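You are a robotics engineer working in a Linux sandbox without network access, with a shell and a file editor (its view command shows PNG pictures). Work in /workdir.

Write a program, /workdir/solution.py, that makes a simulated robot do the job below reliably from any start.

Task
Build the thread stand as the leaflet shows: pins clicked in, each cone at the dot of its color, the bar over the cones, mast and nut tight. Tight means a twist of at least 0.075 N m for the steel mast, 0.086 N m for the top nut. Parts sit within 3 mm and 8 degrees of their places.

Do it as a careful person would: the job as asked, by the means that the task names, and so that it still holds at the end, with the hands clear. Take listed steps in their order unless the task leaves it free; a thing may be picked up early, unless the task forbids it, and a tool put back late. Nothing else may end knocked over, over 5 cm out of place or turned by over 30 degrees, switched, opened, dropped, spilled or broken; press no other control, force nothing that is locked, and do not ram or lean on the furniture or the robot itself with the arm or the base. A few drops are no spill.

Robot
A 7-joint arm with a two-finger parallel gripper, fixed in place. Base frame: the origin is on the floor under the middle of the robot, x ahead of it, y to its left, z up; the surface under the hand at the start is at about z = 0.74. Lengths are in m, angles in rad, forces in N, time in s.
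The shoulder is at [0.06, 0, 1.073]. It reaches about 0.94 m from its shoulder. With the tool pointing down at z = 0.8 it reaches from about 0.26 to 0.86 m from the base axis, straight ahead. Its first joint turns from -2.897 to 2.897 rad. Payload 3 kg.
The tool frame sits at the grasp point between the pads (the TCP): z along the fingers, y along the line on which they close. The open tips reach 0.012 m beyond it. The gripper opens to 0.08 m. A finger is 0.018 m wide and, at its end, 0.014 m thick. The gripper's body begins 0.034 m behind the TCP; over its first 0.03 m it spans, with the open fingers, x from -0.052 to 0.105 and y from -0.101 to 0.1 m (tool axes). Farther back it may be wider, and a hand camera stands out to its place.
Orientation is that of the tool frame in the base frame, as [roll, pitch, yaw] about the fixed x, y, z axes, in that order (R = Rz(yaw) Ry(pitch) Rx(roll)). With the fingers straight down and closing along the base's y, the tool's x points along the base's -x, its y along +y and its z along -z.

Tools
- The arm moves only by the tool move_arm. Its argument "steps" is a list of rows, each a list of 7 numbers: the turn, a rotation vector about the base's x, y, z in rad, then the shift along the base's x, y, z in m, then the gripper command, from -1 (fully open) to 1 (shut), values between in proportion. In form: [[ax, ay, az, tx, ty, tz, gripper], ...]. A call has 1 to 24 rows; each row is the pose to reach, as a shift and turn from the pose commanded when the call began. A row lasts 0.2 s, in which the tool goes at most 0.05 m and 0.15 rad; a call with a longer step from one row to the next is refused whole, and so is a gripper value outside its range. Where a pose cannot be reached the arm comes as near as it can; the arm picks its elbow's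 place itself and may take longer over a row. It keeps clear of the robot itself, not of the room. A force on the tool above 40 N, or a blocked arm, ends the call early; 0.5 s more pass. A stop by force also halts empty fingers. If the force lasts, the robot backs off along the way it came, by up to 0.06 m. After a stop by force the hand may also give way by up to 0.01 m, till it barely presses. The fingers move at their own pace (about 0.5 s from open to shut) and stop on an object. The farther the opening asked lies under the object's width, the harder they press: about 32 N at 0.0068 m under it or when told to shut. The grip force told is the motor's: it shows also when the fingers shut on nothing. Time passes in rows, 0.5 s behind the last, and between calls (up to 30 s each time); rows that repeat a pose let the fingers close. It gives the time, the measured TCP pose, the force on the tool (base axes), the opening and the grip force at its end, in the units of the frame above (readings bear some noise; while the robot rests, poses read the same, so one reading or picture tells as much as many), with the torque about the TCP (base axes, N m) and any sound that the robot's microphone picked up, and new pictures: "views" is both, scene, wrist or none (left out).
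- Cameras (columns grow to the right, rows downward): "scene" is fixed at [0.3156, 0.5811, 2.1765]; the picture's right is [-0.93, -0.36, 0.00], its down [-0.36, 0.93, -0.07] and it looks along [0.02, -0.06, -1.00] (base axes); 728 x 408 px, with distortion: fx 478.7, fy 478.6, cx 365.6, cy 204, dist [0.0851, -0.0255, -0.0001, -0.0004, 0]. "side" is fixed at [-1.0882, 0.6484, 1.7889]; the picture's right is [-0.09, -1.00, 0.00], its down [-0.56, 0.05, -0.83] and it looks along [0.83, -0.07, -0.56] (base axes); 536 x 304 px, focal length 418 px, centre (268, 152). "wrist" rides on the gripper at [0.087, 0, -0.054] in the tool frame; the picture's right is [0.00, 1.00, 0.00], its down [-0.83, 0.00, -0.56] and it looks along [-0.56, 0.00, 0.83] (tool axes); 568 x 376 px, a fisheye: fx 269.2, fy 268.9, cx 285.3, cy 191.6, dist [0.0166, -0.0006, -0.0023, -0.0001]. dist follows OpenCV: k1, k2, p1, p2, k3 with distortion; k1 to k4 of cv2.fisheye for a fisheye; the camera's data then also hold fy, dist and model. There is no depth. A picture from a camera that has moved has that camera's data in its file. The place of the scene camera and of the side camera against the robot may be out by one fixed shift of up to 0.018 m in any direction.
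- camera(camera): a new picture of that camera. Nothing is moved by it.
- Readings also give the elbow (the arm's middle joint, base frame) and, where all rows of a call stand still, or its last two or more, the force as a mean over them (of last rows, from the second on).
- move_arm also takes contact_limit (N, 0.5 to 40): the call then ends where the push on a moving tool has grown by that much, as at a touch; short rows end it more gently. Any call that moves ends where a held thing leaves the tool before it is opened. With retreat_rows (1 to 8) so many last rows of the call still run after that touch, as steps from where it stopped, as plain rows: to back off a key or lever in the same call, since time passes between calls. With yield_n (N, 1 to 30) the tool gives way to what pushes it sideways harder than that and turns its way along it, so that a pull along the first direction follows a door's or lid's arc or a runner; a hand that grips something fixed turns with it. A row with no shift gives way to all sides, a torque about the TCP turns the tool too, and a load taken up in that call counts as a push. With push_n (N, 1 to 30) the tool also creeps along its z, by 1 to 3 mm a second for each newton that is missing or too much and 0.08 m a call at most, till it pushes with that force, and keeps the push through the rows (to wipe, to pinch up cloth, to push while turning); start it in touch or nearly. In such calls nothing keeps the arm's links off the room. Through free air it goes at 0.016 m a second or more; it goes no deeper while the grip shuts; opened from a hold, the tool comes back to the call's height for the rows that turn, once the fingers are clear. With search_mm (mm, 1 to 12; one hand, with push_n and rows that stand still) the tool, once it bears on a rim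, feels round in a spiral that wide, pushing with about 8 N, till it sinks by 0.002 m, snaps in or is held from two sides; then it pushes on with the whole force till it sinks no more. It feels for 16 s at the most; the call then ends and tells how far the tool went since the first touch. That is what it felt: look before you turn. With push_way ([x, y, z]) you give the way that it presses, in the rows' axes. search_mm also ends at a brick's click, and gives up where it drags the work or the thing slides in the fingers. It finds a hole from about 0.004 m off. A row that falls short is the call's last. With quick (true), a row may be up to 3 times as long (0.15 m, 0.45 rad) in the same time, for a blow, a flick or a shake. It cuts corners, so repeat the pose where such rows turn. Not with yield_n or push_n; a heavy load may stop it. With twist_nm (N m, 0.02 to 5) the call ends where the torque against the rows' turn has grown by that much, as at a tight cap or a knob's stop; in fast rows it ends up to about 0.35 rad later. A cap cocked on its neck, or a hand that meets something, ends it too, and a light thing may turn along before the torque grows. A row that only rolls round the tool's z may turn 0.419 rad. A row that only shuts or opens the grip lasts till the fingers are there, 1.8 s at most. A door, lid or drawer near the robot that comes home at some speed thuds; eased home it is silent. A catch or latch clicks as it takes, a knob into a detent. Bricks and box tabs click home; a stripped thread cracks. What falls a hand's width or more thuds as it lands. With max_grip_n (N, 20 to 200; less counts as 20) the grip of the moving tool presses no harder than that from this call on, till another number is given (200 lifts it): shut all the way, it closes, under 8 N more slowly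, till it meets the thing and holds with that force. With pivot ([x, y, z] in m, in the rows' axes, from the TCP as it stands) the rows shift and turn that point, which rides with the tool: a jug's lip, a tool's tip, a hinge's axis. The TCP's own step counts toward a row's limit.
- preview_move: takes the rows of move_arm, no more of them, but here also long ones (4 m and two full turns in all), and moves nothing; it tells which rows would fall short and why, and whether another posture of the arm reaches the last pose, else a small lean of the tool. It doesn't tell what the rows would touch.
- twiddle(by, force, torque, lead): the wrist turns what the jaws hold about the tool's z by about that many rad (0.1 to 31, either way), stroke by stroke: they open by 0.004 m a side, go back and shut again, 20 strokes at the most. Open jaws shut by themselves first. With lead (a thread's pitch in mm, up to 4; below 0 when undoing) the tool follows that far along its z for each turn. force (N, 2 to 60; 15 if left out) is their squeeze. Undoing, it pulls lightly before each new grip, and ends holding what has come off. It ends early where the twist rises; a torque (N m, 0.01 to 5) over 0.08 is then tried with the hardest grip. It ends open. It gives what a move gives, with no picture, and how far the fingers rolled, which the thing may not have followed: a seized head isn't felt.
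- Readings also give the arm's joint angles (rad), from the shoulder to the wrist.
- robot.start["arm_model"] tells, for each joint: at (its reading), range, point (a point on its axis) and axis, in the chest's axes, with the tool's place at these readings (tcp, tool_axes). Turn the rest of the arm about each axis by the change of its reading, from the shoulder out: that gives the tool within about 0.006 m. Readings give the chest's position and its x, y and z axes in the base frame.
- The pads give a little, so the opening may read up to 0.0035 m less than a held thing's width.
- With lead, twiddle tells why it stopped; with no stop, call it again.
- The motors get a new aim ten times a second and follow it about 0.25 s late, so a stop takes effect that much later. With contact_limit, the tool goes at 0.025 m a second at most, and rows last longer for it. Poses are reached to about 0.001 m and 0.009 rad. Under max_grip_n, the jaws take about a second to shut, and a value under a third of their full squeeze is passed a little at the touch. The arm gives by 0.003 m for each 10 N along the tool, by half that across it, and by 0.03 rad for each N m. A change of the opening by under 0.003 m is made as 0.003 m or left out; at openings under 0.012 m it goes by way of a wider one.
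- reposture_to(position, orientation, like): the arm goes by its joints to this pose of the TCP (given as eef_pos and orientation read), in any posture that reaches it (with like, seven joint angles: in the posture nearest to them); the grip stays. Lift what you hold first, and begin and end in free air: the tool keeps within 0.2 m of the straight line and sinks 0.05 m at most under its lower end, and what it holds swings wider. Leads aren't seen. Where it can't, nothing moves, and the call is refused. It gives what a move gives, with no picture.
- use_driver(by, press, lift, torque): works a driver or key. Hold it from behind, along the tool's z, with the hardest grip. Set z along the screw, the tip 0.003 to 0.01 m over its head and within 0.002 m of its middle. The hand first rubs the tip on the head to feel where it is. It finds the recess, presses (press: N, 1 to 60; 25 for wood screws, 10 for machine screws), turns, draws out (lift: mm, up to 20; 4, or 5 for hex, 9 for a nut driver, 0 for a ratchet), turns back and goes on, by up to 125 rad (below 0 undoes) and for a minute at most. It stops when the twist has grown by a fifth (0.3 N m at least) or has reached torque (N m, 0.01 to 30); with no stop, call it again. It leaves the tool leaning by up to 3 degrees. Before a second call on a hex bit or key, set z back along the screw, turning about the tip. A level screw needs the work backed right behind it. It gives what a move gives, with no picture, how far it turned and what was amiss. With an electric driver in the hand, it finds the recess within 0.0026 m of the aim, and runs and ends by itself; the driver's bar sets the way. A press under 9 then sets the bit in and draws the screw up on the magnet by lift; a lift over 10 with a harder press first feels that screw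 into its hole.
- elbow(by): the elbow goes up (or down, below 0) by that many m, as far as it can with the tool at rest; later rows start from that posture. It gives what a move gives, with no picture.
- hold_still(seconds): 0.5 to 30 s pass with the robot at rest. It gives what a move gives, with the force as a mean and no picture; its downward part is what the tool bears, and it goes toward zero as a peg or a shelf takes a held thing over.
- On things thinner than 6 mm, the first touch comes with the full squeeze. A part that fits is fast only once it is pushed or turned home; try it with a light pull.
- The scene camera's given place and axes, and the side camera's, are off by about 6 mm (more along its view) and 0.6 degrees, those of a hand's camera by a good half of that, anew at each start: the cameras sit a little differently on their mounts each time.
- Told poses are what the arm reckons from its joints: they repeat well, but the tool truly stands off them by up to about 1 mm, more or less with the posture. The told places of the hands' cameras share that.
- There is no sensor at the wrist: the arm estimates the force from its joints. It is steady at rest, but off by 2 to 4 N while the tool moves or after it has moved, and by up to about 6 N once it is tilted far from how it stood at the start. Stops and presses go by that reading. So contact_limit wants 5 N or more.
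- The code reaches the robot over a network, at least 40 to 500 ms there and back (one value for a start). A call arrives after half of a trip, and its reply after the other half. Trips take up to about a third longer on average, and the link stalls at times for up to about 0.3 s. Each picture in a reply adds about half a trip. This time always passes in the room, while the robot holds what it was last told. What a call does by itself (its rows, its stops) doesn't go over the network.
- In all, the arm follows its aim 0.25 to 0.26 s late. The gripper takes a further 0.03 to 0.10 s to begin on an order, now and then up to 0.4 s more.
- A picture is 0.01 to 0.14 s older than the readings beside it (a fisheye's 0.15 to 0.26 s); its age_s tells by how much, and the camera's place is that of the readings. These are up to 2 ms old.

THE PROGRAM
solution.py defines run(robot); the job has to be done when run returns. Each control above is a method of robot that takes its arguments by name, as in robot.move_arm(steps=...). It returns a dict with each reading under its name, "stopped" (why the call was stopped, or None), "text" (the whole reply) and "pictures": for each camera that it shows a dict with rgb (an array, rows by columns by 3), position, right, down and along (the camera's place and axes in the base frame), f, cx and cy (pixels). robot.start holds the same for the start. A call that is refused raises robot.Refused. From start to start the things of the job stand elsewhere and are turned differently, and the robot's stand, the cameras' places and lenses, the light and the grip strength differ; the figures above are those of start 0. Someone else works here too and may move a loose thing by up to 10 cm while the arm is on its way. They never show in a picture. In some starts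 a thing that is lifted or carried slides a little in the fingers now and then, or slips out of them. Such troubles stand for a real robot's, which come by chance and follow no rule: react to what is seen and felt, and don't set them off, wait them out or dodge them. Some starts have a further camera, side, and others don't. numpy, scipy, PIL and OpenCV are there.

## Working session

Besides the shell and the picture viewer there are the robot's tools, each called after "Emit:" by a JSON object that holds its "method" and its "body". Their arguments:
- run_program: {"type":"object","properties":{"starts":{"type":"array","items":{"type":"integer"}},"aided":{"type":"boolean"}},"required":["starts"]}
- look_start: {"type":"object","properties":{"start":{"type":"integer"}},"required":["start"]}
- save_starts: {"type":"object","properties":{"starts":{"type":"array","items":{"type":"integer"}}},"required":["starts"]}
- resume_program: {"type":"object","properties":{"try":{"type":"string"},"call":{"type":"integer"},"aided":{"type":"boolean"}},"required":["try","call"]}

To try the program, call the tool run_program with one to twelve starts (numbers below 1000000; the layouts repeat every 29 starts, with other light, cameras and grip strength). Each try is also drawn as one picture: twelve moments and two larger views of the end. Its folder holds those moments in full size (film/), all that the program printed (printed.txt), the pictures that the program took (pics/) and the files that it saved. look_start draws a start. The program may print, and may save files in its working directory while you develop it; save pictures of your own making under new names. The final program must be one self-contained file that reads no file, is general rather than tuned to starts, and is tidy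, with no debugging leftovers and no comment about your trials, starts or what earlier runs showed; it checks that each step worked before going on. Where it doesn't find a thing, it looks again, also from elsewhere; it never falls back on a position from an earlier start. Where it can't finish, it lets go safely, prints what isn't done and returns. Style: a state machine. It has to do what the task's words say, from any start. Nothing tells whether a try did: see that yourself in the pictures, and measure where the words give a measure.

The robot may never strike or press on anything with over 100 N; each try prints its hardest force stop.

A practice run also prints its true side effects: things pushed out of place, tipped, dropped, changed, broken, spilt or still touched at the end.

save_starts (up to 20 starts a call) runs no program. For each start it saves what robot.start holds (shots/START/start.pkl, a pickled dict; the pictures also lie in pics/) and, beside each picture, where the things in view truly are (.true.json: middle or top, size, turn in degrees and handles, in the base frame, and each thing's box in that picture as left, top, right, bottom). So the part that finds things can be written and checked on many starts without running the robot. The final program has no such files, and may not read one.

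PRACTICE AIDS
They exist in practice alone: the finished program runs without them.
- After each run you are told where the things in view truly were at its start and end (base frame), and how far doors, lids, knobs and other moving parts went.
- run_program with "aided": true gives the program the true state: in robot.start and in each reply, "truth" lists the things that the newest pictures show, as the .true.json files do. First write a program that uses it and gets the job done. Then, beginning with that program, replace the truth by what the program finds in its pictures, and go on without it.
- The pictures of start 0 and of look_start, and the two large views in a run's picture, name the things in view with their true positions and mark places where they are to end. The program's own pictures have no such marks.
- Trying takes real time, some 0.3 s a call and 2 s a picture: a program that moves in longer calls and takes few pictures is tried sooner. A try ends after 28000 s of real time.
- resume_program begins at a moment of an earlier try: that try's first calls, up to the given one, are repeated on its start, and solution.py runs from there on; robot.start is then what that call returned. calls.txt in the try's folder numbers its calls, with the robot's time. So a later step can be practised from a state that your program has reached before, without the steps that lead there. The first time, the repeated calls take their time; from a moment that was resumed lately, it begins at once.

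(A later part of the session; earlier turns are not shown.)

```bash
cd /workdir && cat src/e_plan.py
```

```text
# ---------------------------------------------------------------- keeping clear

def slab(thing, length, width, z):
    along, across = np.meshgrid(*[np.linspace(-side / 2, side / 2, int(side / 0.009) + 2) for side in (length, width)])
    return lift(thing.at(along, across).reshape(-1, 2), z)


def balls(thing):
    """The thing as balls (x, y, z, radius), for the planner to keep clear of."""
    def column(low, high, radius, step):
        heights = np.arange(low, high + 1e-6, step)
        return np.c_[np.tile(thing.xy, (len(heights), 1)), heights, np.broadcast_to(radius, len(heights))]

    def rim(radius, z):
        return np.c_[lift(thing.xy + (radius - 0.002) * circle(16), z - 0.002), np.full(16, 0.002)]

    kind = thing.kind
    if kind == "leaflet":
        length, height = LEAFLET_SIZE
        along, up = np.meshgrid(np.linspace(-length / 2, length / 2, 22), np.linspace(0, height, 16))
        back, z = up * np.sin(LEAFLET_LEAN), TABLE + up * np.cos(LEAFLET_LEAN)
        face = lift(thing.at(along, back + 0.004), z).reshape(-1, 3)
        prop = lift(thing.at(along, 2 * back.max() - back), z)[::2, ::3].reshape(-1, 3)
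        return np.c_[np.r_[face, prop], np.full(len(face) + len(prop), 0.013)]
    if kind in SIZE:
        points = slab(thing, *SIZE[kind], thing.top - 0.001)
        stud = [[*thing.xy, HANDLING["mast"].entry - 0.004, 0.005]] * (kind == "base")
        return np.array([*np.c_[points, np.full(len(points), 0.001)], *stud])
    if thing.lean:
        inset = min(0.7 * RADIUS[kind], HEIGHT[kind] / 2)
        heights = np.arange(inset, HEIGHT[kind] - inset + 0.002, 0.004)
        return np.c_[thing.on_axis(heights), np.interp(heights, *PROFILE[kind])]
    if kind in RODS:
        return column(thing.top - 0.004 * int(HEIGHT[kind] / 0.004), thing.top - 0.004, RADIUS[kind], 0.004)
    if kind == "cone":
        body = column(thing.foot + 0.015, thing.foot + 0.085, np.linspace(0.026, 0.0205, 8), 0.01)
        return np.r_[body, rim(0.0185, thing.top - 0.010), rim(0.011, thing.top)]
    middle_ball = column(thing.top - 0.002, thing.top - 0.002, 0.002, 1.0)
    if kind == "holder":
        return np.r_[middle_ball, rim(0.011, thing.top), rim(0.0145, thing.foot + 0.014)]
    return np.r_[middle_ball, rim(RADIUS[kind], thing.top), rim(RADIUS[kind] / 2, thing.top)]


def cloud(things):
    return np.concatenate([np.zeros((0, 4))] + [balls(thing) for thing in things])


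def room(thing, obstacles):
    """The least gap between a part and the obstacles, seen from above."""
    own = thing.own(obstacles[:, :2])
    if thing.kind == "bar":
        gaps = np.linalg.norm(np.maximum(np.abs(own) - np.array(SIZE["bar"]) / 2, 0), axis=1)
    else:
        own[:, 0] -= np.clip(own[:, 0], 0, HEIGHT[thing.kind] * np.sin(thing.lean))
        gaps = np.linalg.norm(own, axis=1) - RADIUS[thing.kind]
    return (gaps - obstacles[:, 3]).min()


def cylinder_gap(points, start, end, radius):
    axis = unit(end - start)
    offset = points - (start + end) / 2
    along = offset @ axis
    out = np.stack([np.sqrt(np.maximum((offset ** 2).sum(1) - along ** 2, 0)) - radius,
                    np.abs(along) - np.linalg.norm(end - start) / 2])
    return np.linalg.norm(np.maximum(out, 0), axis=0) + np.minimum(out.max(0), 0)


def box_gap(points, boxes):
    out = np.abs(points[:, None] - boxes.mean(2)) - np.ptp(boxes, axis=2) / 2
    return (np.linalg.norm(np.maximum(out, 0), axis=-1) + np.minimum(out.max(-1), 0)).min(1)


def hand_boxes(opening):
    """Palm, the box behind it, the camera with its stalk, and the fingers: ranges in tool axes."""
    boxes = [[(-0.023, 0.023), (-0.104, 0.104), (-0.070, -0.034)],
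             [(-0.031, 0.031), (-0.104, 0.104), (-0.125, -0.070)],
             [(-0.052, -0.023), (-0.021, 0.021), (-0.085, -0.034)],
             [(0.066, 0.106), (-0.021, 0.021), (-0.080, -0.034)],
             [(0.023, 0.080), (-0.012, 0.012), (-0.100, -0.055)]]
    for side in (-1, 1):
        for thickness, span in ((0.014, (-0.006, 0.012)), (0.020, (-0.013, -0.006)), (0.027, (-0.034, -0.013))):
            boxes.append([(-0.010, 0.010), sorted(side * (opening / 2 + np.array([0, thickness]))), span])
    return np.array(boxes)


def fingertip(tilt):
    """The lowest point of the fingers, in the tool's frame."""
    return np.array([0.009 * np.sign(tilt), 0.0, 0.012])


@dataclass(frozen=True)
class Pose:
    position: np.ndarray
    yaw: float
    tilt: float = 0.0

    @property
    def axes(self):
        return pointing(self.yaw, self.tilt)

    def at_height(self, z):
        return replace(self, position=lift(self.position[:2], z))

    def over(self, floor):
        """The pose, raised as far as is needed for the fingertips to clear the floor."""
        return self.at_height(max(self.position[2], floor + 0.0013 - self.axes[2] @ fingertip(self.tilt)))


@dataclass
class Load:
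    """A part in the hand: its underside's middle and its axes, both in the tool's frame."""
    kind: str
    foot: np.ndarray
    axes: np.ndarray
    retries: int = 0

    @classmethod
    def of(cls, thing, position, axes):
        """The thing in a hand that has shut on it. The jaws bring its axis into their middle plane."""
        axis, foot = thing.axis @ axes, (thing.on_axis(0.0) - position) @ axes
        up, held_at = unit(axis * [1, 0, 1]), -foot @ axis
        return cls(thing.kind, (foot + held_at * axis) * [1, 0, 1] - held_at * up,
                   np.column_stack([np.cross([0, 1, 0], up), [0, 1, 0], up]))

    def pose(self, thing):
        """The pose of the hand that holds the load where the thing is, and leaning like it."""
        tilt = wrap(np.arctan2(-self.axes[0, 2], -self.axes[2, 2]) - thing.lean)
        return Pose(thing.on_axis(0.0) - pointing(thing.yaw, tilt) @ self.foot, thing.yaw, tilt)

    def gap(self, points):
        own = (points - self.foot) @ self.axes
        if self.kind == "bar":
            half = np.array(SIZE["bar"]) / 2
            return box_gap(own, np.array([[(-half[0], half[0]), (-half[1], half[1]), (0, HEIGHT["bar"])]]))
        return cylinder_gap(own, np.zeros(3), UP * HEIGHT[self.kind], RADIUS[self.kind])


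@dataclass
class Posture:
    wrist: np.ndarray
    forearm: np.ndarray     # its axis
    outward: np.ndarray     # from the wrist to the hand's axis
    stretch: float          # from the shoulder to the wrist
    twist: float            # of the forearm
    bend: float             # between the forearm and the hand
    roll: float             # of the last joint


def in_sight(camera, point, obstacles, margin=0.008):
    """Whether nothing stands between the camera and the point."""
    higher = obstacles[obstacles[:, 2] > point[2] + 0.005]
    return bool(np.all(cylinder_gap(higher[:, :3], point, camera, margin) > higher[:, 3]))


def would_see(pose, point, obstacles, load=None):
    """Whether the hand camera would have the point in plain view from the pose."""
    own = (point - pose.position) @ pose.axes
    x, y, z = CAMERA_AXES @ (own - CAMERA_AT)
    camera = pose.position + pose.axes @ CAMERA_AT
    return (abs(x) < 0.75 * z and -0.62 * z < y < 0.15 * z
            and np.linalg.norm((point - camera)[:2]) < camera[2] - point[2]
            and not (load and load.gap(np.linspace(CAMERA_AT, own, 40)).min() < 0.006)
            and in_sight(camera, point, obstacles))


class Planner:
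    """Knows the arm's shape, and finds poses and ways that keep it clear of the things."""

    UPPER_ARM, FOREARM, FOREARM_BEND = 0.3266, 0.3928, 0.212
    WRIST_OFFSET, HAND_LENGTH, FULL_STRETCH = 0.088, 0.207, 0.714
    CARRY_ABOVE = TABLE + HEIGHT["cone"] + 0.015
    TILTS = np.radians([-45, -40, -35, -30, -25, -20, -16, -12, -8, -4, 0, 4, 8, 12, 16, 20, 26])
    YAWS = np.radians(np.arange(0, 360, 10))

    def __init__(self, start):
        model = start["arm_model"]
        self.shoulder = np.array(start["chest position"]) + np.array(model["point"][1]) @ np.array(start["chest axes"])
        self.roll_range = model["range"][6]
        self.daring = 0.0           # how much of its margin the hand gives up, where there is no other way

    def polar(self, xy):
        x, y = xy[:2] - self.shoulder[:2]
        return np.hypot(x, y), np.arctan2(y, x)

    def cartesian(self, radius, azimuth, z):
        return lift(self.shoulder[:2] + radius * heading(azimuth), z)

    def roll(self, angle):
        """The angle as the last joint would read it."""
        centre = np.mean(self.roll_range)
        return centre + wrap(angle - centre)

    def posture(self, pose):
        """How the arm stands at the pose with its elbow up, or None if that is out of reach."""
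        x, y, z = pose.axes.T
        forearm = unit(lift(heading(self.polar(pose.position)[1]), -0.3))
        for _ in range(5):
            outward = unit(forearm - z * (forearm @ z))
            wrist = pose.position - self.HAND_LENGTH * z - self.WRIST_OFFSET * outward
            stretch = np.linalg.norm(wrist - self.shoulder)
            line = (wrist - self.shoulder) / stretch
            cosine = (stretch ** 2 + self.FOREARM ** 2 - self.UPPER_ARM ** 2) / (2 * stretch * self.FOREARM)
            bend = np.arccos(np.clip(cosine, -1, 1)) + self.FOREARM_BEND
            forearm = line * np.cos(bend) - unit(UP - line * line[2]) * np.sin(bend)
        twist, bend = np.arccos(np.clip([unit(np.cross(forearm, z)) @ unit(np.cross(UP, line)), forearm @ z], -1, 1))
        if not 0.24 < stretch < self.FULL_STRETCH or twist > 1.9 or bend < 0.24:
            return None
        roll = self.roll(np.arctan2(outward @ y, -outward @ x))
        return Posture(wrist, forearm, outward, stretch, twist, bend, roll)

    def suits(self, pose, spare_roll=0.0):
        """Whether the pose is in reach, with the wrist's joints well inside their ranges."""
        posture, (least, most) = self.posture(pose), self.roll_range
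        return (bool(posture) and posture.twist < 1.6 and posture.bend > 0.34
                and least + 0.3 < posture.roll < most - 0.4 - spare_roll)

    def clearance(self, pose, obstacles, opening, load=None, floor=TABLE):
        """The least gap between the robot (with its load) and the obstacles; -1 if out of reach."""
        posture = self.posture(pose)
        if posture is None:
            return -1.0
        wrist, forearm, outward = posture.wrist, posture.forearm, posture.outward
        axes, boxes = pose.axes, hand_boxes(opening)
        tool, left = axes[:, 2], unit(np.cross(forearm, axes[:, 2]))
        lowest = pose.position[2] + boxes[:5].mean(2) @ axes[2] - np.ptp(boxes[:5], axis=2) / 2 @ np.abs(axes[2])
        gaps = [0.05, lowest.min() - floor]
        column = np.c_[np.tile(self.shoulder[:2], (8, 1)), np.linspace(TABLE, 1.2, 8), np.full(8, 0.14)]
        near = np.r_[obstacles[np.linalg.norm(obstacles[:, :3] - pose.position, axis=1) < 0.27], column]
        own = (near[:, :3] - pose.position) @ axes
        gaps.append((box_gap(own, boxes) - near[:, 3]).min())
        if load:
            gaps.append((load.gap(own) - near[:, 3]).min())
        tall = obstacles[obstacles[:, 2] > min(wrist[2], pose.position[2] + 0.12) - 0.11]
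        if len(tall):
            lobe = axes @ np.array([-0.04, -0.04, 0.0])
            links = [(pose.position - 0.10 * tool, pose.position - 0.29 * tool, 0.045),
                     (pose.position - 0.10 * tool + lobe, pose.position - 0.14 * tool + lobe, 0.032),
                     (wrist, wrist + self.WRIST_OFFSET * outward, 0.054),
                     (wrist - 0.065 * left, wrist + 0.14 * left, 0.062),
                     (wrist + 0.085 * left, wrist - 0.2 * forearm + 0.04 * left, 0.055),
                     (wrist - 0.08 * forearm, wrist - 0.40 * forearm, 0.070)]
            gaps += [(cylinder_gap(tall[:, :3], *link) - tall[:, 3]).min() for link in links]
        return min(gaps)

    def sweep(self, start, goal):
        """Closely spaced poses from start to goal, on an arc round the robot."""
        def numbers(pose):
            (radius, azimuth), posture = self.polar(pose.position), self.posture(pose)
            roll = posture.roll if posture else self.roll(azimuth - pose.yaw)
            return np.array([radius, azimuth, pose.position[2], roll + wrap(azimuth - pose.yaw - roll), pose.tilt])

        a, b = numbers(start), numbers(goal)
        change = np.abs(b - a)
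        length = np.linalg.norm(change[:3] * [1, max(a[0], b[0]), 1])
        turn = np.hypot(abs((b - a)[1] - (b - a)[3]), change[4])
        count = max(1, int(np.ceil(max(length / 0.015, turn / 0.06))))
        return [Pose(self.cartesian(*row[:3]), row[1] - row[3], row[4]) for row in np.linspace(a, b, count + 1)[1:]]

    def within_reach(self, pose):
        """The pose, drawn in toward the robot (or out from it) as far as is needed to reach it."""
        radius, azimuth = self.polar(pose.position)
        for shift in np.arange(0, 0.3, 0.01) * np.sign(0.5 - radius):
            moved = replace(pose, position=self.cartesian(radius + shift, azimuth, pose.position[2]))
            if self.posture(moved):
                return moved
        return None

    def ceiling(self, pose, z):
        """The pose, raised straight toward z as far as the arm reaches."""
        heights = [*np.arange(pose.position[2], z, 0.01), z]
        return pose.at_height(max([pose.position[2]] + [h for h in heights if self.posture(pose.at_height(h))]))

    def route(self, start, goal, obstacles, opening, load=None):
        """Legs from start to goal: straight up, across at the lowest safe height, straight down."""
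        def climb(pose, z, inside):
            radius, azimuth = self.polar(pose.position)
            return [self.ceiling(pose, z),
                    self.within_reach(replace(pose, position=self.cartesian(min(radius, inside), azimuth, z)))]

        hang = np.linalg.norm(load.foot) if load else 0.015
        lowest = max(start.position[2], goal.position[2], self.CARRY_ABOVE + hang)
        options = sorted(itertools.product(np.arange(0, 0.3, 0.03), (1.0, 0.62, 0.52, 0.42)),
                         key=lambda option: option[0] + 0.15 * (1 - option[1]))
        for rise, inside in options:
            corners = [*climb(start, lowest + rise, inside), *climb(goal, lowest + rise, inside)[::-1]]
            if any(corner is None for corner in corners):
                continue
            ends = [self.clearance(corner, obstacles, opening, load) for corner in (corners[0], corners[3])]
            legs = [self.sweep(a, b) for a, b in zip([start] + corners, corners + [goal])]
            needed = (min(0.018, ends[0] - 0.002), 0.018, min(0.018, ends[1] - 0.002))
            if all(self.clearance(pose, obstacles, opening, load) > max(least, 0.003)
                   for leg, least in zip(legs[1:4], needed) for pose in leg[::-2]):
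                return legs
        raise Setback("no free way for the arm")

    def viewpoint(self, point, grip, z, slant, aside, obstacles, opening, load=None):
        """A free pose at height z or above, turned like the grip, whose camera faces the point; or None."""
        for tilt in (grip.tilt, 0.0):
            axes = pointing(grip.yaw, tilt)
            camera = axes @ CAMERA_AT
            back = (z + camera[2] - point[2]) * np.tan(slant + tilt)
            xy = point[:2] - back * heading(grip.yaw) - camera[:2] + aside * axes[:2, 1]
            for height in np.arange(z, z + 0.2, 0.02):
                pose = self.within_reach(Pose(lift(xy, height), grip.yaw, tilt))
                if pose and self.clearance(pose, obstacles, opening, load) > 0.012:
                    return pose
        return None

    def merit(self, pose, obstacles, opening, headroom, spare_roll=0.0, load=None, floor=TABLE):
        """From 0 to 1: how freely the hand stands at the pose and can rise from it."""
        if not self.suits(pose, spare_roll) or not self.posture(pose.at_height(pose.position[2] + headroom)):
            return 0.0
        gap, posture = self.clearance(pose, obstacles, opening, load, floor) + self.daring, self.posture(pose)
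        comfort = (1 - 0.03 * abs(posture.roll + 0.4) - 0.3 * ramp(posture.stretch, 0.68, 0.71)
                   - 0.15 * ramp(posture.bend, 0.45, 0.34))
        return comfort * np.tanh(gap / 0.012) if gap > 0.002 else 0.0

    def grips(self, point, yaws, obstacles, opening, headroom, spare_roll=0.0, insets=(0.0,), floor=TABLE):
        """For each tilt, the best way to stand at the point, or short of it by an inset: (merit, pose)."""
        best, obstacles = [], obstacles[obstacles[:, 2] >= floor]
        for tilt in self.TILTS:
            options = []
            for inset, yaw in itertools.product(insets, yaws):
                pose = Pose(point - lift(inset * np.sign(tilt) * heading(yaw), 0.0), yaw, tilt).over(floor)
                merit = self.merit(pose, obstacles, opening, headroom, spare_roll, floor=floor)
                options.append(((1 - 50 * inset) * merit, pose))
            best.append(best_of(options))
        return best

    def touches(self, points, yaws, obstacles):
        """The best few poses that have the fingertips on one of the points."""
        options = []
        for point, tilt in itertools.product(points, self.TILTS):
            poses = [Pose(point - pointing(yaw, tilt) @ fingertip(tilt), yaw, tilt) for yaw in yaws]
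            options.append(best_of((self.merit(pose, obstacles, DRAG_OPENING, 0.03) / (1 + 0.3 * abs(tilt)), pose)
                                   for pose in poses))
        return ranked(options)[:16]

    def stroke(self, starts, shift, obstacles, opening):
        """The two ends of a free, level stroke by the shift from one of the poses, or None."""
        for start in starts:
            way = [replace(start, position=start.position + lift(share * shift, 0.0)) for share in np.linspace(0, 1, 7)]
            if all(self.merit(pose, obstacles, opening, 0.03) > 0.2 for pose in way):
                return start, way[-1]
        return None
```

```bash
cd /workdir && sed -n 1,430p src/h_build.py
```

```text
# ---------------------------------------------------------------- the job

class State(Enum):
    EXPLORE = auto()
    SURVEY = auto()
    SEEK = auto()
    CHOOSE = auto()
    DRAG = auto()
    INSPECT = auto()
    PICK = auto()
    CARRY = auto()
    FIT = auto()
    PUSH_DOWN = auto()
    TIGHTEN = auto()
    VERIFY = auto()
    ALIGN = auto()
    SET_DOWN = auto()
    RECOVER = auto()
    FINISH = auto()
    END = auto()


@dataclass
class Job:
    """One part on its way: to a station on the base, or (station None) to a handier spot on the table."""
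    thing: Thing
    station: float
    pick: Pose
    place: Pose


class Builder:
    SURVEY_HEIGHT, LOOK_HEIGHT = 1.12, 1.05
    WIDEST_AZIMUTH = 2.05
    STEEPEST = np.radians(67)   # tilt of the hand, to stand a fallen part up
    FAIR = 0.25                 # the merit of a job that needs no preparing
    MOST_SETBACKS = 12          # in a row, with no part fitted in between
    MOST_ALIGNMENTS = 6

    def __init__(self, robot):
        self.arm = Arm(robot)
        self.planner = Planner(robot.start)
        self.scene = Scene()
        self.scene.table = table_colour(robot.start["pictures"]["wrist"])
        self.span = None            # the azimuths between which the table lies
        self.tour = []              # the poses from which the table was first seen, with their views
        self.views = []             # of the latest survey
        self.job = self.load = None
        self.felt = None            # the pixels that a pad filled when it was taken
        self.foreseen = []          # parts for which it is settled whether they can wait where they are
        self.spares_shifted = []    # where spare cones were put that stood in the way
        self.screwed = 0.0          # how far the latest thread has gone in
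        self.alignments = 0
        self.setbacks = 0

    def run(self, state=State.EXPLORE):
        while state is not State.END:
            CHECKPOINT(self, state)
            try:
                state = getattr(self, state.name.lower())()
            except (Setback, self.arm.robot.Refused) as setback:
                print(f"{state.name.lower()}: {setback}")
                self.setbacks += 1
                state = State.END if state is State.FINISH else State.RECOVER
        left = [f"{len(self.scene.open_places(kind))} x {kind}" for kind in ORDER if self.scene.open_places(kind)]
        left += [f"tightening the {self.scene.slack}"] * bool(self.scene.slack)
        left += ["turning the bar over the cones"] * bool(abs(self.scene.skew) > np.radians(8))
        print("Not done: " + ", ".join(left) if left else "The stand is built.")

    # ---- going

    def holding(self):
        if self.load.kind == "pad":
            return self.arm.feels_grip()
        return self.arm.width > HANDLING[self.load.kind].width - 0.005

    def check_hold(self):
        if self.load and not self.holding():
            self.arm.line(rest=4)
            if not self.holding():
                kind, self.load = self.load.kind, None
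                raise Setback(f"the {kind} slipped out of the fingers")

    def travel(self, goal, **options):
        stopped = None
        for _ in range(3):
            if stopped == Arm.FELL_SHORT or self.arm.twisted():
                self.unwind()
            legs = self.planner.route(self.arm.pose, goal, self.scene.obstacles(), self.arm.opening, self.load)
            stopped = self.arm.follow(legs, **options)
            self.check_hold()
            if not stopped:
                return
            if stopped != Arm.FELL_SHORT and "left the tool" not in stopped:
                break
        raise Setback(f"stopped on the way ({stopped})")

    def rise(self):
        """Goes straight up as far as the arm reaches, then to where it is above everything."""
        self.arm.ease_wrist(*self.planner.roll_range)
        pose = self.arm.pose
        z = max(pose.position[2], self.SURVEY_HEIGHT + (np.linalg.norm(self.load.foot) if self.load else 0.0))
        self.arm.line(self.planner.ceiling(pose, z).position, step=0.02, contact_limit=30)
        high = self.planner.within_reach(pose.at_height(z))
        if high:
            self.arm.line(high.position, step=0.02)
        return self.arm.position[2] > z - 0.03

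    def unwind(self):
        """Gives the joints room again."""
        DBG('   ** unwind', self.arm.joints)
        if self.rise():
            azimuth = np.clip(self.planner.polar(self.arm.position)[1], -self.WIDEST_AZIMUTH, self.WIDEST_AZIMUTH)
            position = self.planner.cartesian(0.6, azimuth, self.arm.position[2] + 0.03)
            tilt = np.clip(self.arm.pose.tilt, -0.5, 0.3) if self.load else 0.0
            self.arm.straighten(self.planner.within_reach(Pose(position, azimuth, tilt)))
        DBG('   ** unwound', self.arm.joints)

    # ---- looking

    def view(self):
        return View(self.arm.reply["pictures"]["wrist"], self.scene.mount, self.scene.table,
                    0.0 if self.load else self.arm.width)

    def look_from(self, pose):
        if pose is None:
            raise Setback("no free place to look from")
        self.travel(pose, views="wrist")
        return self.view()

    def viewpoint(self, point, grip, z, slant, aside=0.0):
        return self.planner.viewpoint(point, grip, z, slant, aside, self.scene.obstacles(), self.arm.opening, self.load)

    def viewpoints(self, centre, points, grip, z, obstacles):
        """Poses near the grip that look at the centre, those first that have the most of the points in view."""
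        options = []
        for turn, slant, aside in itertools.product((0, 0.7, -0.7, 1.5, -1.5), (0.3, 0.55), (0, 0.07, -0.07)):
            pose = self.viewpoint(centre, replace(grip, yaw=grip.yaw + turn), z, slant, aside)
            if pose and self.planner.suits(pose):
                seen = sum(would_see(pose, point, obstacles, self.load) for point in points)
                options.append((seen + 3 - 0.8 * abs(turn) - 3 * abs(aside) - slant, pose))
        return ranked(options)

    def lookout(self, azimuth, outer=False):
        azimuth = np.clip(azimuth, -self.WIDEST_AZIMUTH, self.WIDEST_AZIMUTH)
        return Pose(self.planner.cartesian(0.73 if outer else 0.46, azimuth, self.SURVEY_HEIGHT),
                    azimuth, 0.0 if outer else -0.15)

    def arc(self, step, outer):
        """Lookouts from one end of the table to the other, which are other ones after each setback."""
        count = int(np.ptp(self.span) / step) + 2 + self.setbacks % 3
        return [self.lookout(azimuth, outer) for azimuth in np.linspace(*self.span, count)]

    # ---- states: getting to know the table

    def explore(self):
        """Follows the table to both its ends, finds the base and calibrates the camera on it."""
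        def has_table(view, azimuth):
            line = np.array([self.planner.cartesian(radius, azimuth, TABLE) for radius in np.arange(0.4, 0.85, 0.01)])
            return (np.abs(view.sample(line)[:, 1:]).max(1) < 0.12).sum() >= 8

        scene, step = self.scene, 0.33 - 0.04 * (self.setbacks % 3)
        self.arm.line(lift(self.arm.position[:2], self.SURVEY_HEIGHT))
        first = self.planner.polar(self.arm.position)[1]
        inner = {first: self.look_from(self.lookout(first))}
        for way in (step, -step):
            azimuth = first
            while azimuth * np.sign(way) < self.WIDEST_AZIMUTH - 0.15 and has_table(inner[azimuth], azimuth + way):
                azimuth += way
                inner[azimuth] = self.look_from(self.lookout(azimuth))
        scene.table = np.median([table_colour(view.picture) for view in inner.values()], 0)
        self.span = np.clip([min(inner) - step / 2, max(inner) + step / 2], -self.WIDEST_AZIMUTH, self.WIDEST_AZIMUTH)
        tour = [(self.lookout(azimuth), View(inner[azimuth].picture, scene.mount, scene.table))
                for azimuth in sorted(inner, reverse=True)]
        tour += [(pose, self.look_from(pose)) for pose in self.arc(0.25, outer=True)]

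        base = scene.find_base([view for _, view in tour])
        if not base:
            raise Setback("the base is not to be seen")
        centre, azimuth = lift(base.xy, PLATE), self.planner.polar(base.xy)[1]
        for turn, tilt, slant in ((-1.4, 0, 0.3), (0, 0, 0.3), (1.5, 0, 0.3), (1.5, -0.35, 0.6), (3.0, 0, 0.3)):
            pose = self.viewpoint(centre, Pose(centre, azimuth + turn, tilt), 1.04, slant)
            tour.append((pose, self.look_from(pose)))
        views = [view for _, view in tour]
        scene.calibrate(views, base)
        DBG('mount', scene.mount[:3] * 1e3, np.degrees(scene.mount[3:]), 'views', len(views), 'az', np.degrees(self.span))
        scene.map(views)
        self.tour, scene.kit = tour, [replace(thing) for thing in scene.loose]
        SURVEYED(self)
        return State.CHOOSE

    def survey(self):
        """Looks over the whole table again, from where it was first seen; if setbacks go on, from elsewhere too."""
        self.arm.opening = 0.08
        self.views = []
        for pose, earlier in self.tour:
            self.views.append(self.look_from(pose))
            self.views[-1].earlier = earlier
        if self.setbacks > 2:
            self.views += [self.look_from(pose) for pose in self.arc(0.25, outer=self.setbacks % 2)]
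        self.scene.map(self.views)
        self.scene.take_stock(self.views)
        SURVEYED(self)
        return State.SEEK if self.scene.caught_pad(self.views) is None else State.PUSH_DOWN

    def close_views(self, thing):
        """Looks at a thing from nearby and from all sides."""
        z, views = max(thing.top + 0.065, thing.middle[2] + 0.7 * HEIGHT[thing.kind]), []
        self.scene.loose.append(thing)
        try:
            for turn in (-1.2, 0.0, 1.3, 2.6):
                pose = self.viewpoint(thing.middle, Pose(None, self.planner.polar(thing.xy)[1] + turn), z, 0.3)
                if pose:
                    views.append(self.look_from(pose))
        finally:
            self.scene.loose.remove(thing)
        return views

    def locate(self, part):
        """The missing part as close views show it lying, or None."""
        fits = []
        for guess in self.scene.seek(self.views, part):
            fits.append(self.scene.refit(self.close_views(guess), guess))
            DBG('  close', PIC())
            if fits[-1][0] > 0.35:
                break
        evidence, found = best_of(fits)
        return found if evidence > 0.25 else None

    def seek(self):
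        """Finds out where and how the parts lie that the survey did not find standing on the table."""
        scene = self.scene
        for part in scene.missing():
            if part.kind in ("bar", "nut") and part.kind == scene.step and self.look_at_fitted(part.kind, 0.0):
                scene.put_on_base(part.kind, 0.0)
            elif part.kind in PROFILE and (found := self.locate(part)):
                if found.kind == "mast" and not found.lean and np.linalg.norm(found.xy - scene.base.xy) < 0.006:
                    scene.put_on_base("mast", 0.0)
                else:
                    scene.loose.append(found)
        return State.CHOOSE

    # ---- states: deciding

    @staticmethod
    def opening(thing, yaw):
        """How wide the jaws are, to pass round the thing with the hand at that yaw."""
        return HANDLING[thing.kind].opening + 0.028 * abs(np.sin(thing.lean) * np.sin(yaw - thing.yaw))

    def lying_grips(self, thing, obstacles):
        """The ways to hold a fallen part. A rod may be taken aslant if it has room to swing as the jaws shut."""
        grips, everything = [], np.r_[obstacles, balls(thing)]
        for point, turn in itertools.product(thing.on_axis(LYING_HOLDS[thing.kind]), np.radians(np.arange(-90, 90, 15))):
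            floor, slant = self.scene.floor(point[:2]), abs(np.sin(thing.lean) * np.sin(turn))
            swung = replace(thing, xy=point[:2] + turn2(turn) @ (thing.xy - point[:2]), yaw=thing.yaw + turn)
            may_swing = thing.kind in RODS and room(swung, obstacles[obstacles[:, 2] > floor]) > 0
            if slant < (0.75 if may_swing else 0.3 if thing.kind == "pad" else 0.09):
                for yaw in (swung.yaw, swung.yaw + np.pi):
                    found = self.planner.grips(point, [yaw], everything, self.opening(thing, yaw), 0.04, floor=floor)
                    grips += [((1 - slant) * merit, pose) for merit, pose in found if merit]
        return grips

    def pick_grips(self, thing, obstacles, thorough=False):
        """The ways to hold the thing where it is. A thorough search also takes a pad short of its middle."""
        if thing.lean:
            return self.lying_grips(thing, obstacles)
        handling = HANDLING[thing.kind]
        yaws = np.r_[Planner.YAWS, Planner.YAWS + np.radians(5)] if thorough else Planner.YAWS
        return self.planner.grips(lift(thing.xy, thing.foot + handling.hold_at),
                                  thing.yaw + np.array([0, np.pi]) if thing.kind == "bar" else yaws,
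                                  obstacles, handling.opening, 0.04, floor=max(thing.foot, TABLE),
                                  insets=(0.0, 0.003, 0.006) if thorough and thing.kind == "pad" else (0.0,))

    def place_grips(self, kind, station, scene, but=None):
        handling, base = HANDLING[kind], scene.base
        yaws = base.yaw + (np.array([0, np.pi]) if kind == "bar" else Planner.YAWS)
        return self.planner.grips(lift(base.at(station), handling.release + handling.hold_at), yaws,
                                  scene.obstacles(but, station), handling.opening,
                                  handling.entry - handling.release + 0.022, 1.5 if kind in THREAD_PITCH else 0.0)

    @staticmethod
    def match(thing, station, picks, places):
        """The best job that takes the thing and leaves it with the hand at one and the same tilt."""
        lean_cost = 2.0 if thing.kind in THREAD_PITCH else 0.3
        return best_of((a * b / (1 + lean_cost * abs(pick.tilt)), Job(thing, station, pick, place))
                       for (a, pick), (b, place) in zip(picks, places))

    def choose(self):
        """Settles which part goes where next, and how the hand stands at both ends."""
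        scene, kind = self.scene, self.scene.step
        self.planner.daring = 0.001 * np.clip(self.setbacks - 1, 0, 5)
        if "nut" in (kind, scene.slack) and abs(scene.skew) > np.radians(2.5) and self.alignments < self.MOST_ALIGNMENTS:
            return State.ALIGN
        if scene.slack:
            return State.TIGHTEN
        for thing in scene.loose:
            if thing.lean:
                if self.plan_righting(thing):
                    return State.PICK
                if self.plan_clearing(thing, 0.0):
                    return State.INSPECT
                if self.plan_drag(thing, 0.0):
                    return State.DRAG
        if kind is None:
            return State.FINISH
        if self.plan_ahead():
            return State.INSPECT
        stations = scene.open_places(kind)
        things = list(dict.fromkeys(thing for x in stations for thing in scene.candidates(kind, x)))
        if not things:
            raise Setback(f"no {kind} is to be seen")
        picks = {thing: self.pick_grips(thing, scene.obstacles(but=thing)) for thing in things}
        places = {x: self.place_grips(kind, x, scene, things[0] if len(things) == 1 else None) for x in stations}
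        jobs = {(thing, x): self.match(thing, x, picks[thing], places[x])
                for x in stations for thing in scene.candidates(kind, x)}
        pairings = itertools.permutations(things + [None] * (len(stations) - len(things)), len(stations))
        chosen = max(([jobs[pair] for pair in zip(pairing, stations) if pair in jobs] for pairing in pairings),
                     key=lambda chosen: sum(np.log(1 + 1000 * merit) for merit, _ in chosen))
        merit, self.job = next((option for option in chosen if option[0] > self.FAIR), best_of(chosen))
        if merit <= self.FAIR:
            for thing in (thing for thing in things if thing.foot != IN_RACK):
                ease = best_of(picks[thing])[0]
                if picks[thing] and self.plan_relay(thing, scene, merit):
                    return State.INSPECT
                if ease < 0.5 and self.plan_drag(thing, ease):
                    return State.DRAG
                if ease < 0.5 and self.plan_clearing(thing, ease):
                    return State.INSPECT
        if merit == 0:
            raise Setback(f"the hand has no room to take a {kind} to its place")
        CHOSEN(self, merit)
        return State.INSPECT

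    def plan_righting(self, thing):
        """Plans to stand a fallen part up: a rod in its place on the base, any other part on the table.

        Where the hand cannot tilt that far, the part is left leaning so little that it tips upright by
        itself. Failing that, it is laid on its side at a handier spot.
        """
        scene, kind, others = self.scene, thing.kind, self.scene.obstacles(but=thing)
        handling = HANDLING[kind]
        holds = [(ease, pick, Load.of(thing, pick.position, pick.axes))
                 for ease, pick in sorted(self.lying_grips(thing, others), key=lambda grip: -grip[0])]
        spots = [spot.xy for spot in scene.free_spots(thing) if 0.42 < self.planner.polar(spot.xy)[0] < 0.74]
        spots = spots[:3] + spots[3:100:16]

        @functools.cache
        def able(lean):
            """The easiest holds with which the hand can give the part that lean."""
            return [hold for hold in holds if abs(hold[2].pose(replace(thing, lean=lean)).tilt) < self.STEEPEST][:24]

        def to_base():
            for (ease, pick, load), x, yaw in itertools.product(able(0.0), scene.open_places(kind), Planner.YAWS):
                place = load.pose(Thing(kind, scene.base.at(x), yaw, handling.release))
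                merit = self.planner.merit(place, others, handling.opening, 0.05)
                yield ease * merit * np.cos(place.tilt), Job(thing, x, pick, place)

        def to_table(lean):
            for sign, (rank, xy), yaw in itertools.product((1, -1), enumerate(spots), Planner.YAWS[::3]):
                onward = Pose(lift(xy, TABLE + 0.03), yaw + np.pi * (sign < 0), -0.6)
                handy = self.planner.merit(onward, others, handling.opening, 0.04) ** 2 if lean > 1.5 else 1.0
                for ease, pick, load in able(sign * lean) if handy else ():
                    place = load.pose(thing.rested(xy, TABLE, yaw, sign * lean)).over(TABLE)
                    merit = self.planner.merit(place, others, handling.opening, 0.04, load=load)
                    yield ease * merit * handy * 0.93 ** rank, Job(thing, None, pick, place)

        tipping = np.arctan(2 * RADIUS[kind] / HEIGHT[kind])
        ways = [to_base()] if kind in RODS else [to_table(share * tipping) for share in (0.0, 0.25, 0.45, 0.65)]
        for way in ways + [to_table(LYING[kind] + extra) for extra in (0.0, 0.2, 0.4) if extra == 0 or thing.lean > 2.3]:
            merit, job = best_of(way)
            if merit > 0.03:
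                self.job = job
                CHOSEN(self, merit)
                return True
        return False

    def plan_ahead(self):
        """Plans to move a part while that is still easy, if the growing stand would bar the way to it."""
        for thing in self.scene.loose:
            if thing.kind in SIGHT_HEIGHT and thing not in self.foreseen and self.scene.wanted(thing):
                self.foreseen.append(thing)
                if thing.kind != self.scene.step:
                    then = self.scene.ahead(thing.kind)
                    ease = best_of(self.pick_grips(thing, then.obstacles(but=thing)))[0]
                    DBG('  ahead', thing.kind, thing.xy, ease) if ease < 0.5 else None
                    if ease < 0.3 and self.plan_relay(thing, then, ease + 0.1):
                        return True
        return False

    def plan_relay(self, thing, then, to_beat):
        """Plans to set the thing down at a spot where it is easier to take in the scene as it is then."""
        kind, others, later = thing.kind, self.scene.obstacles(but=thing), then.obstacles(but=thing)
        picks = self.pick_grips(thing, others, thorough=True)
        ease = best_of(picks)[0]
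        if kind == "bar" or ease < to_beat + 0.1:
            return False
        ends = [self.place_grips(kind, x, then) for x in then.open_places(kind) if thing in then.candidates(kind, x)]
        if max(best_of(places)[0] for places in ends) < to_beat + 0.2:
            return False
        spots = [spot for spot in self.scene.free_spots(thing) if 0.52 < self.planner.polar(spot.xy)[0] < 0.76]
        for spot in spots[:120:3]:
            merit, job = self.match(thing, None, picks, self.pick_grips(spot, others))
            if merit > 0.5 * ease:
                grips = self.pick_grips(spot, later)
                onward = max(self.match(thing, None, grips, places)[0] for places in ends)
                if onward > max(to_beat + 0.1, self.FAIR) and best_of(grips)[0] > 0.6:
                    self.job = job
                    CHOSEN(self, merit)
                    return True
        return False

    def plan_slide(self, moved, starts, opening, ways, longest, outcome, least):
        """Plans the straight move of a thing, by one of the poses, whose outcome is best and over least."""
        others, best = self.scene.obstacles(but=moved), (least, None)
        for spot in self.scene.slides(moved, ways, longest):
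            stroke = self.planner.stroke(starts, spot.xy - moved.xy, others, opening)
            if stroke:
                best = best_of([best, (outcome(spot), stroke)])
            if best[0] > 0.75:
                break
        if best[1]:
            self.job = Job(moved, None, *best[1])
            CHOSEN(self, -best[0])
        return bool(best[1])

    def plan_clearing(self, thing, ease):
        """Plans to set a neighbour aside if that makes room for the hand; a spare cone by a little, and once."""
        scene = self.scene
        for other in scene.loose:
```

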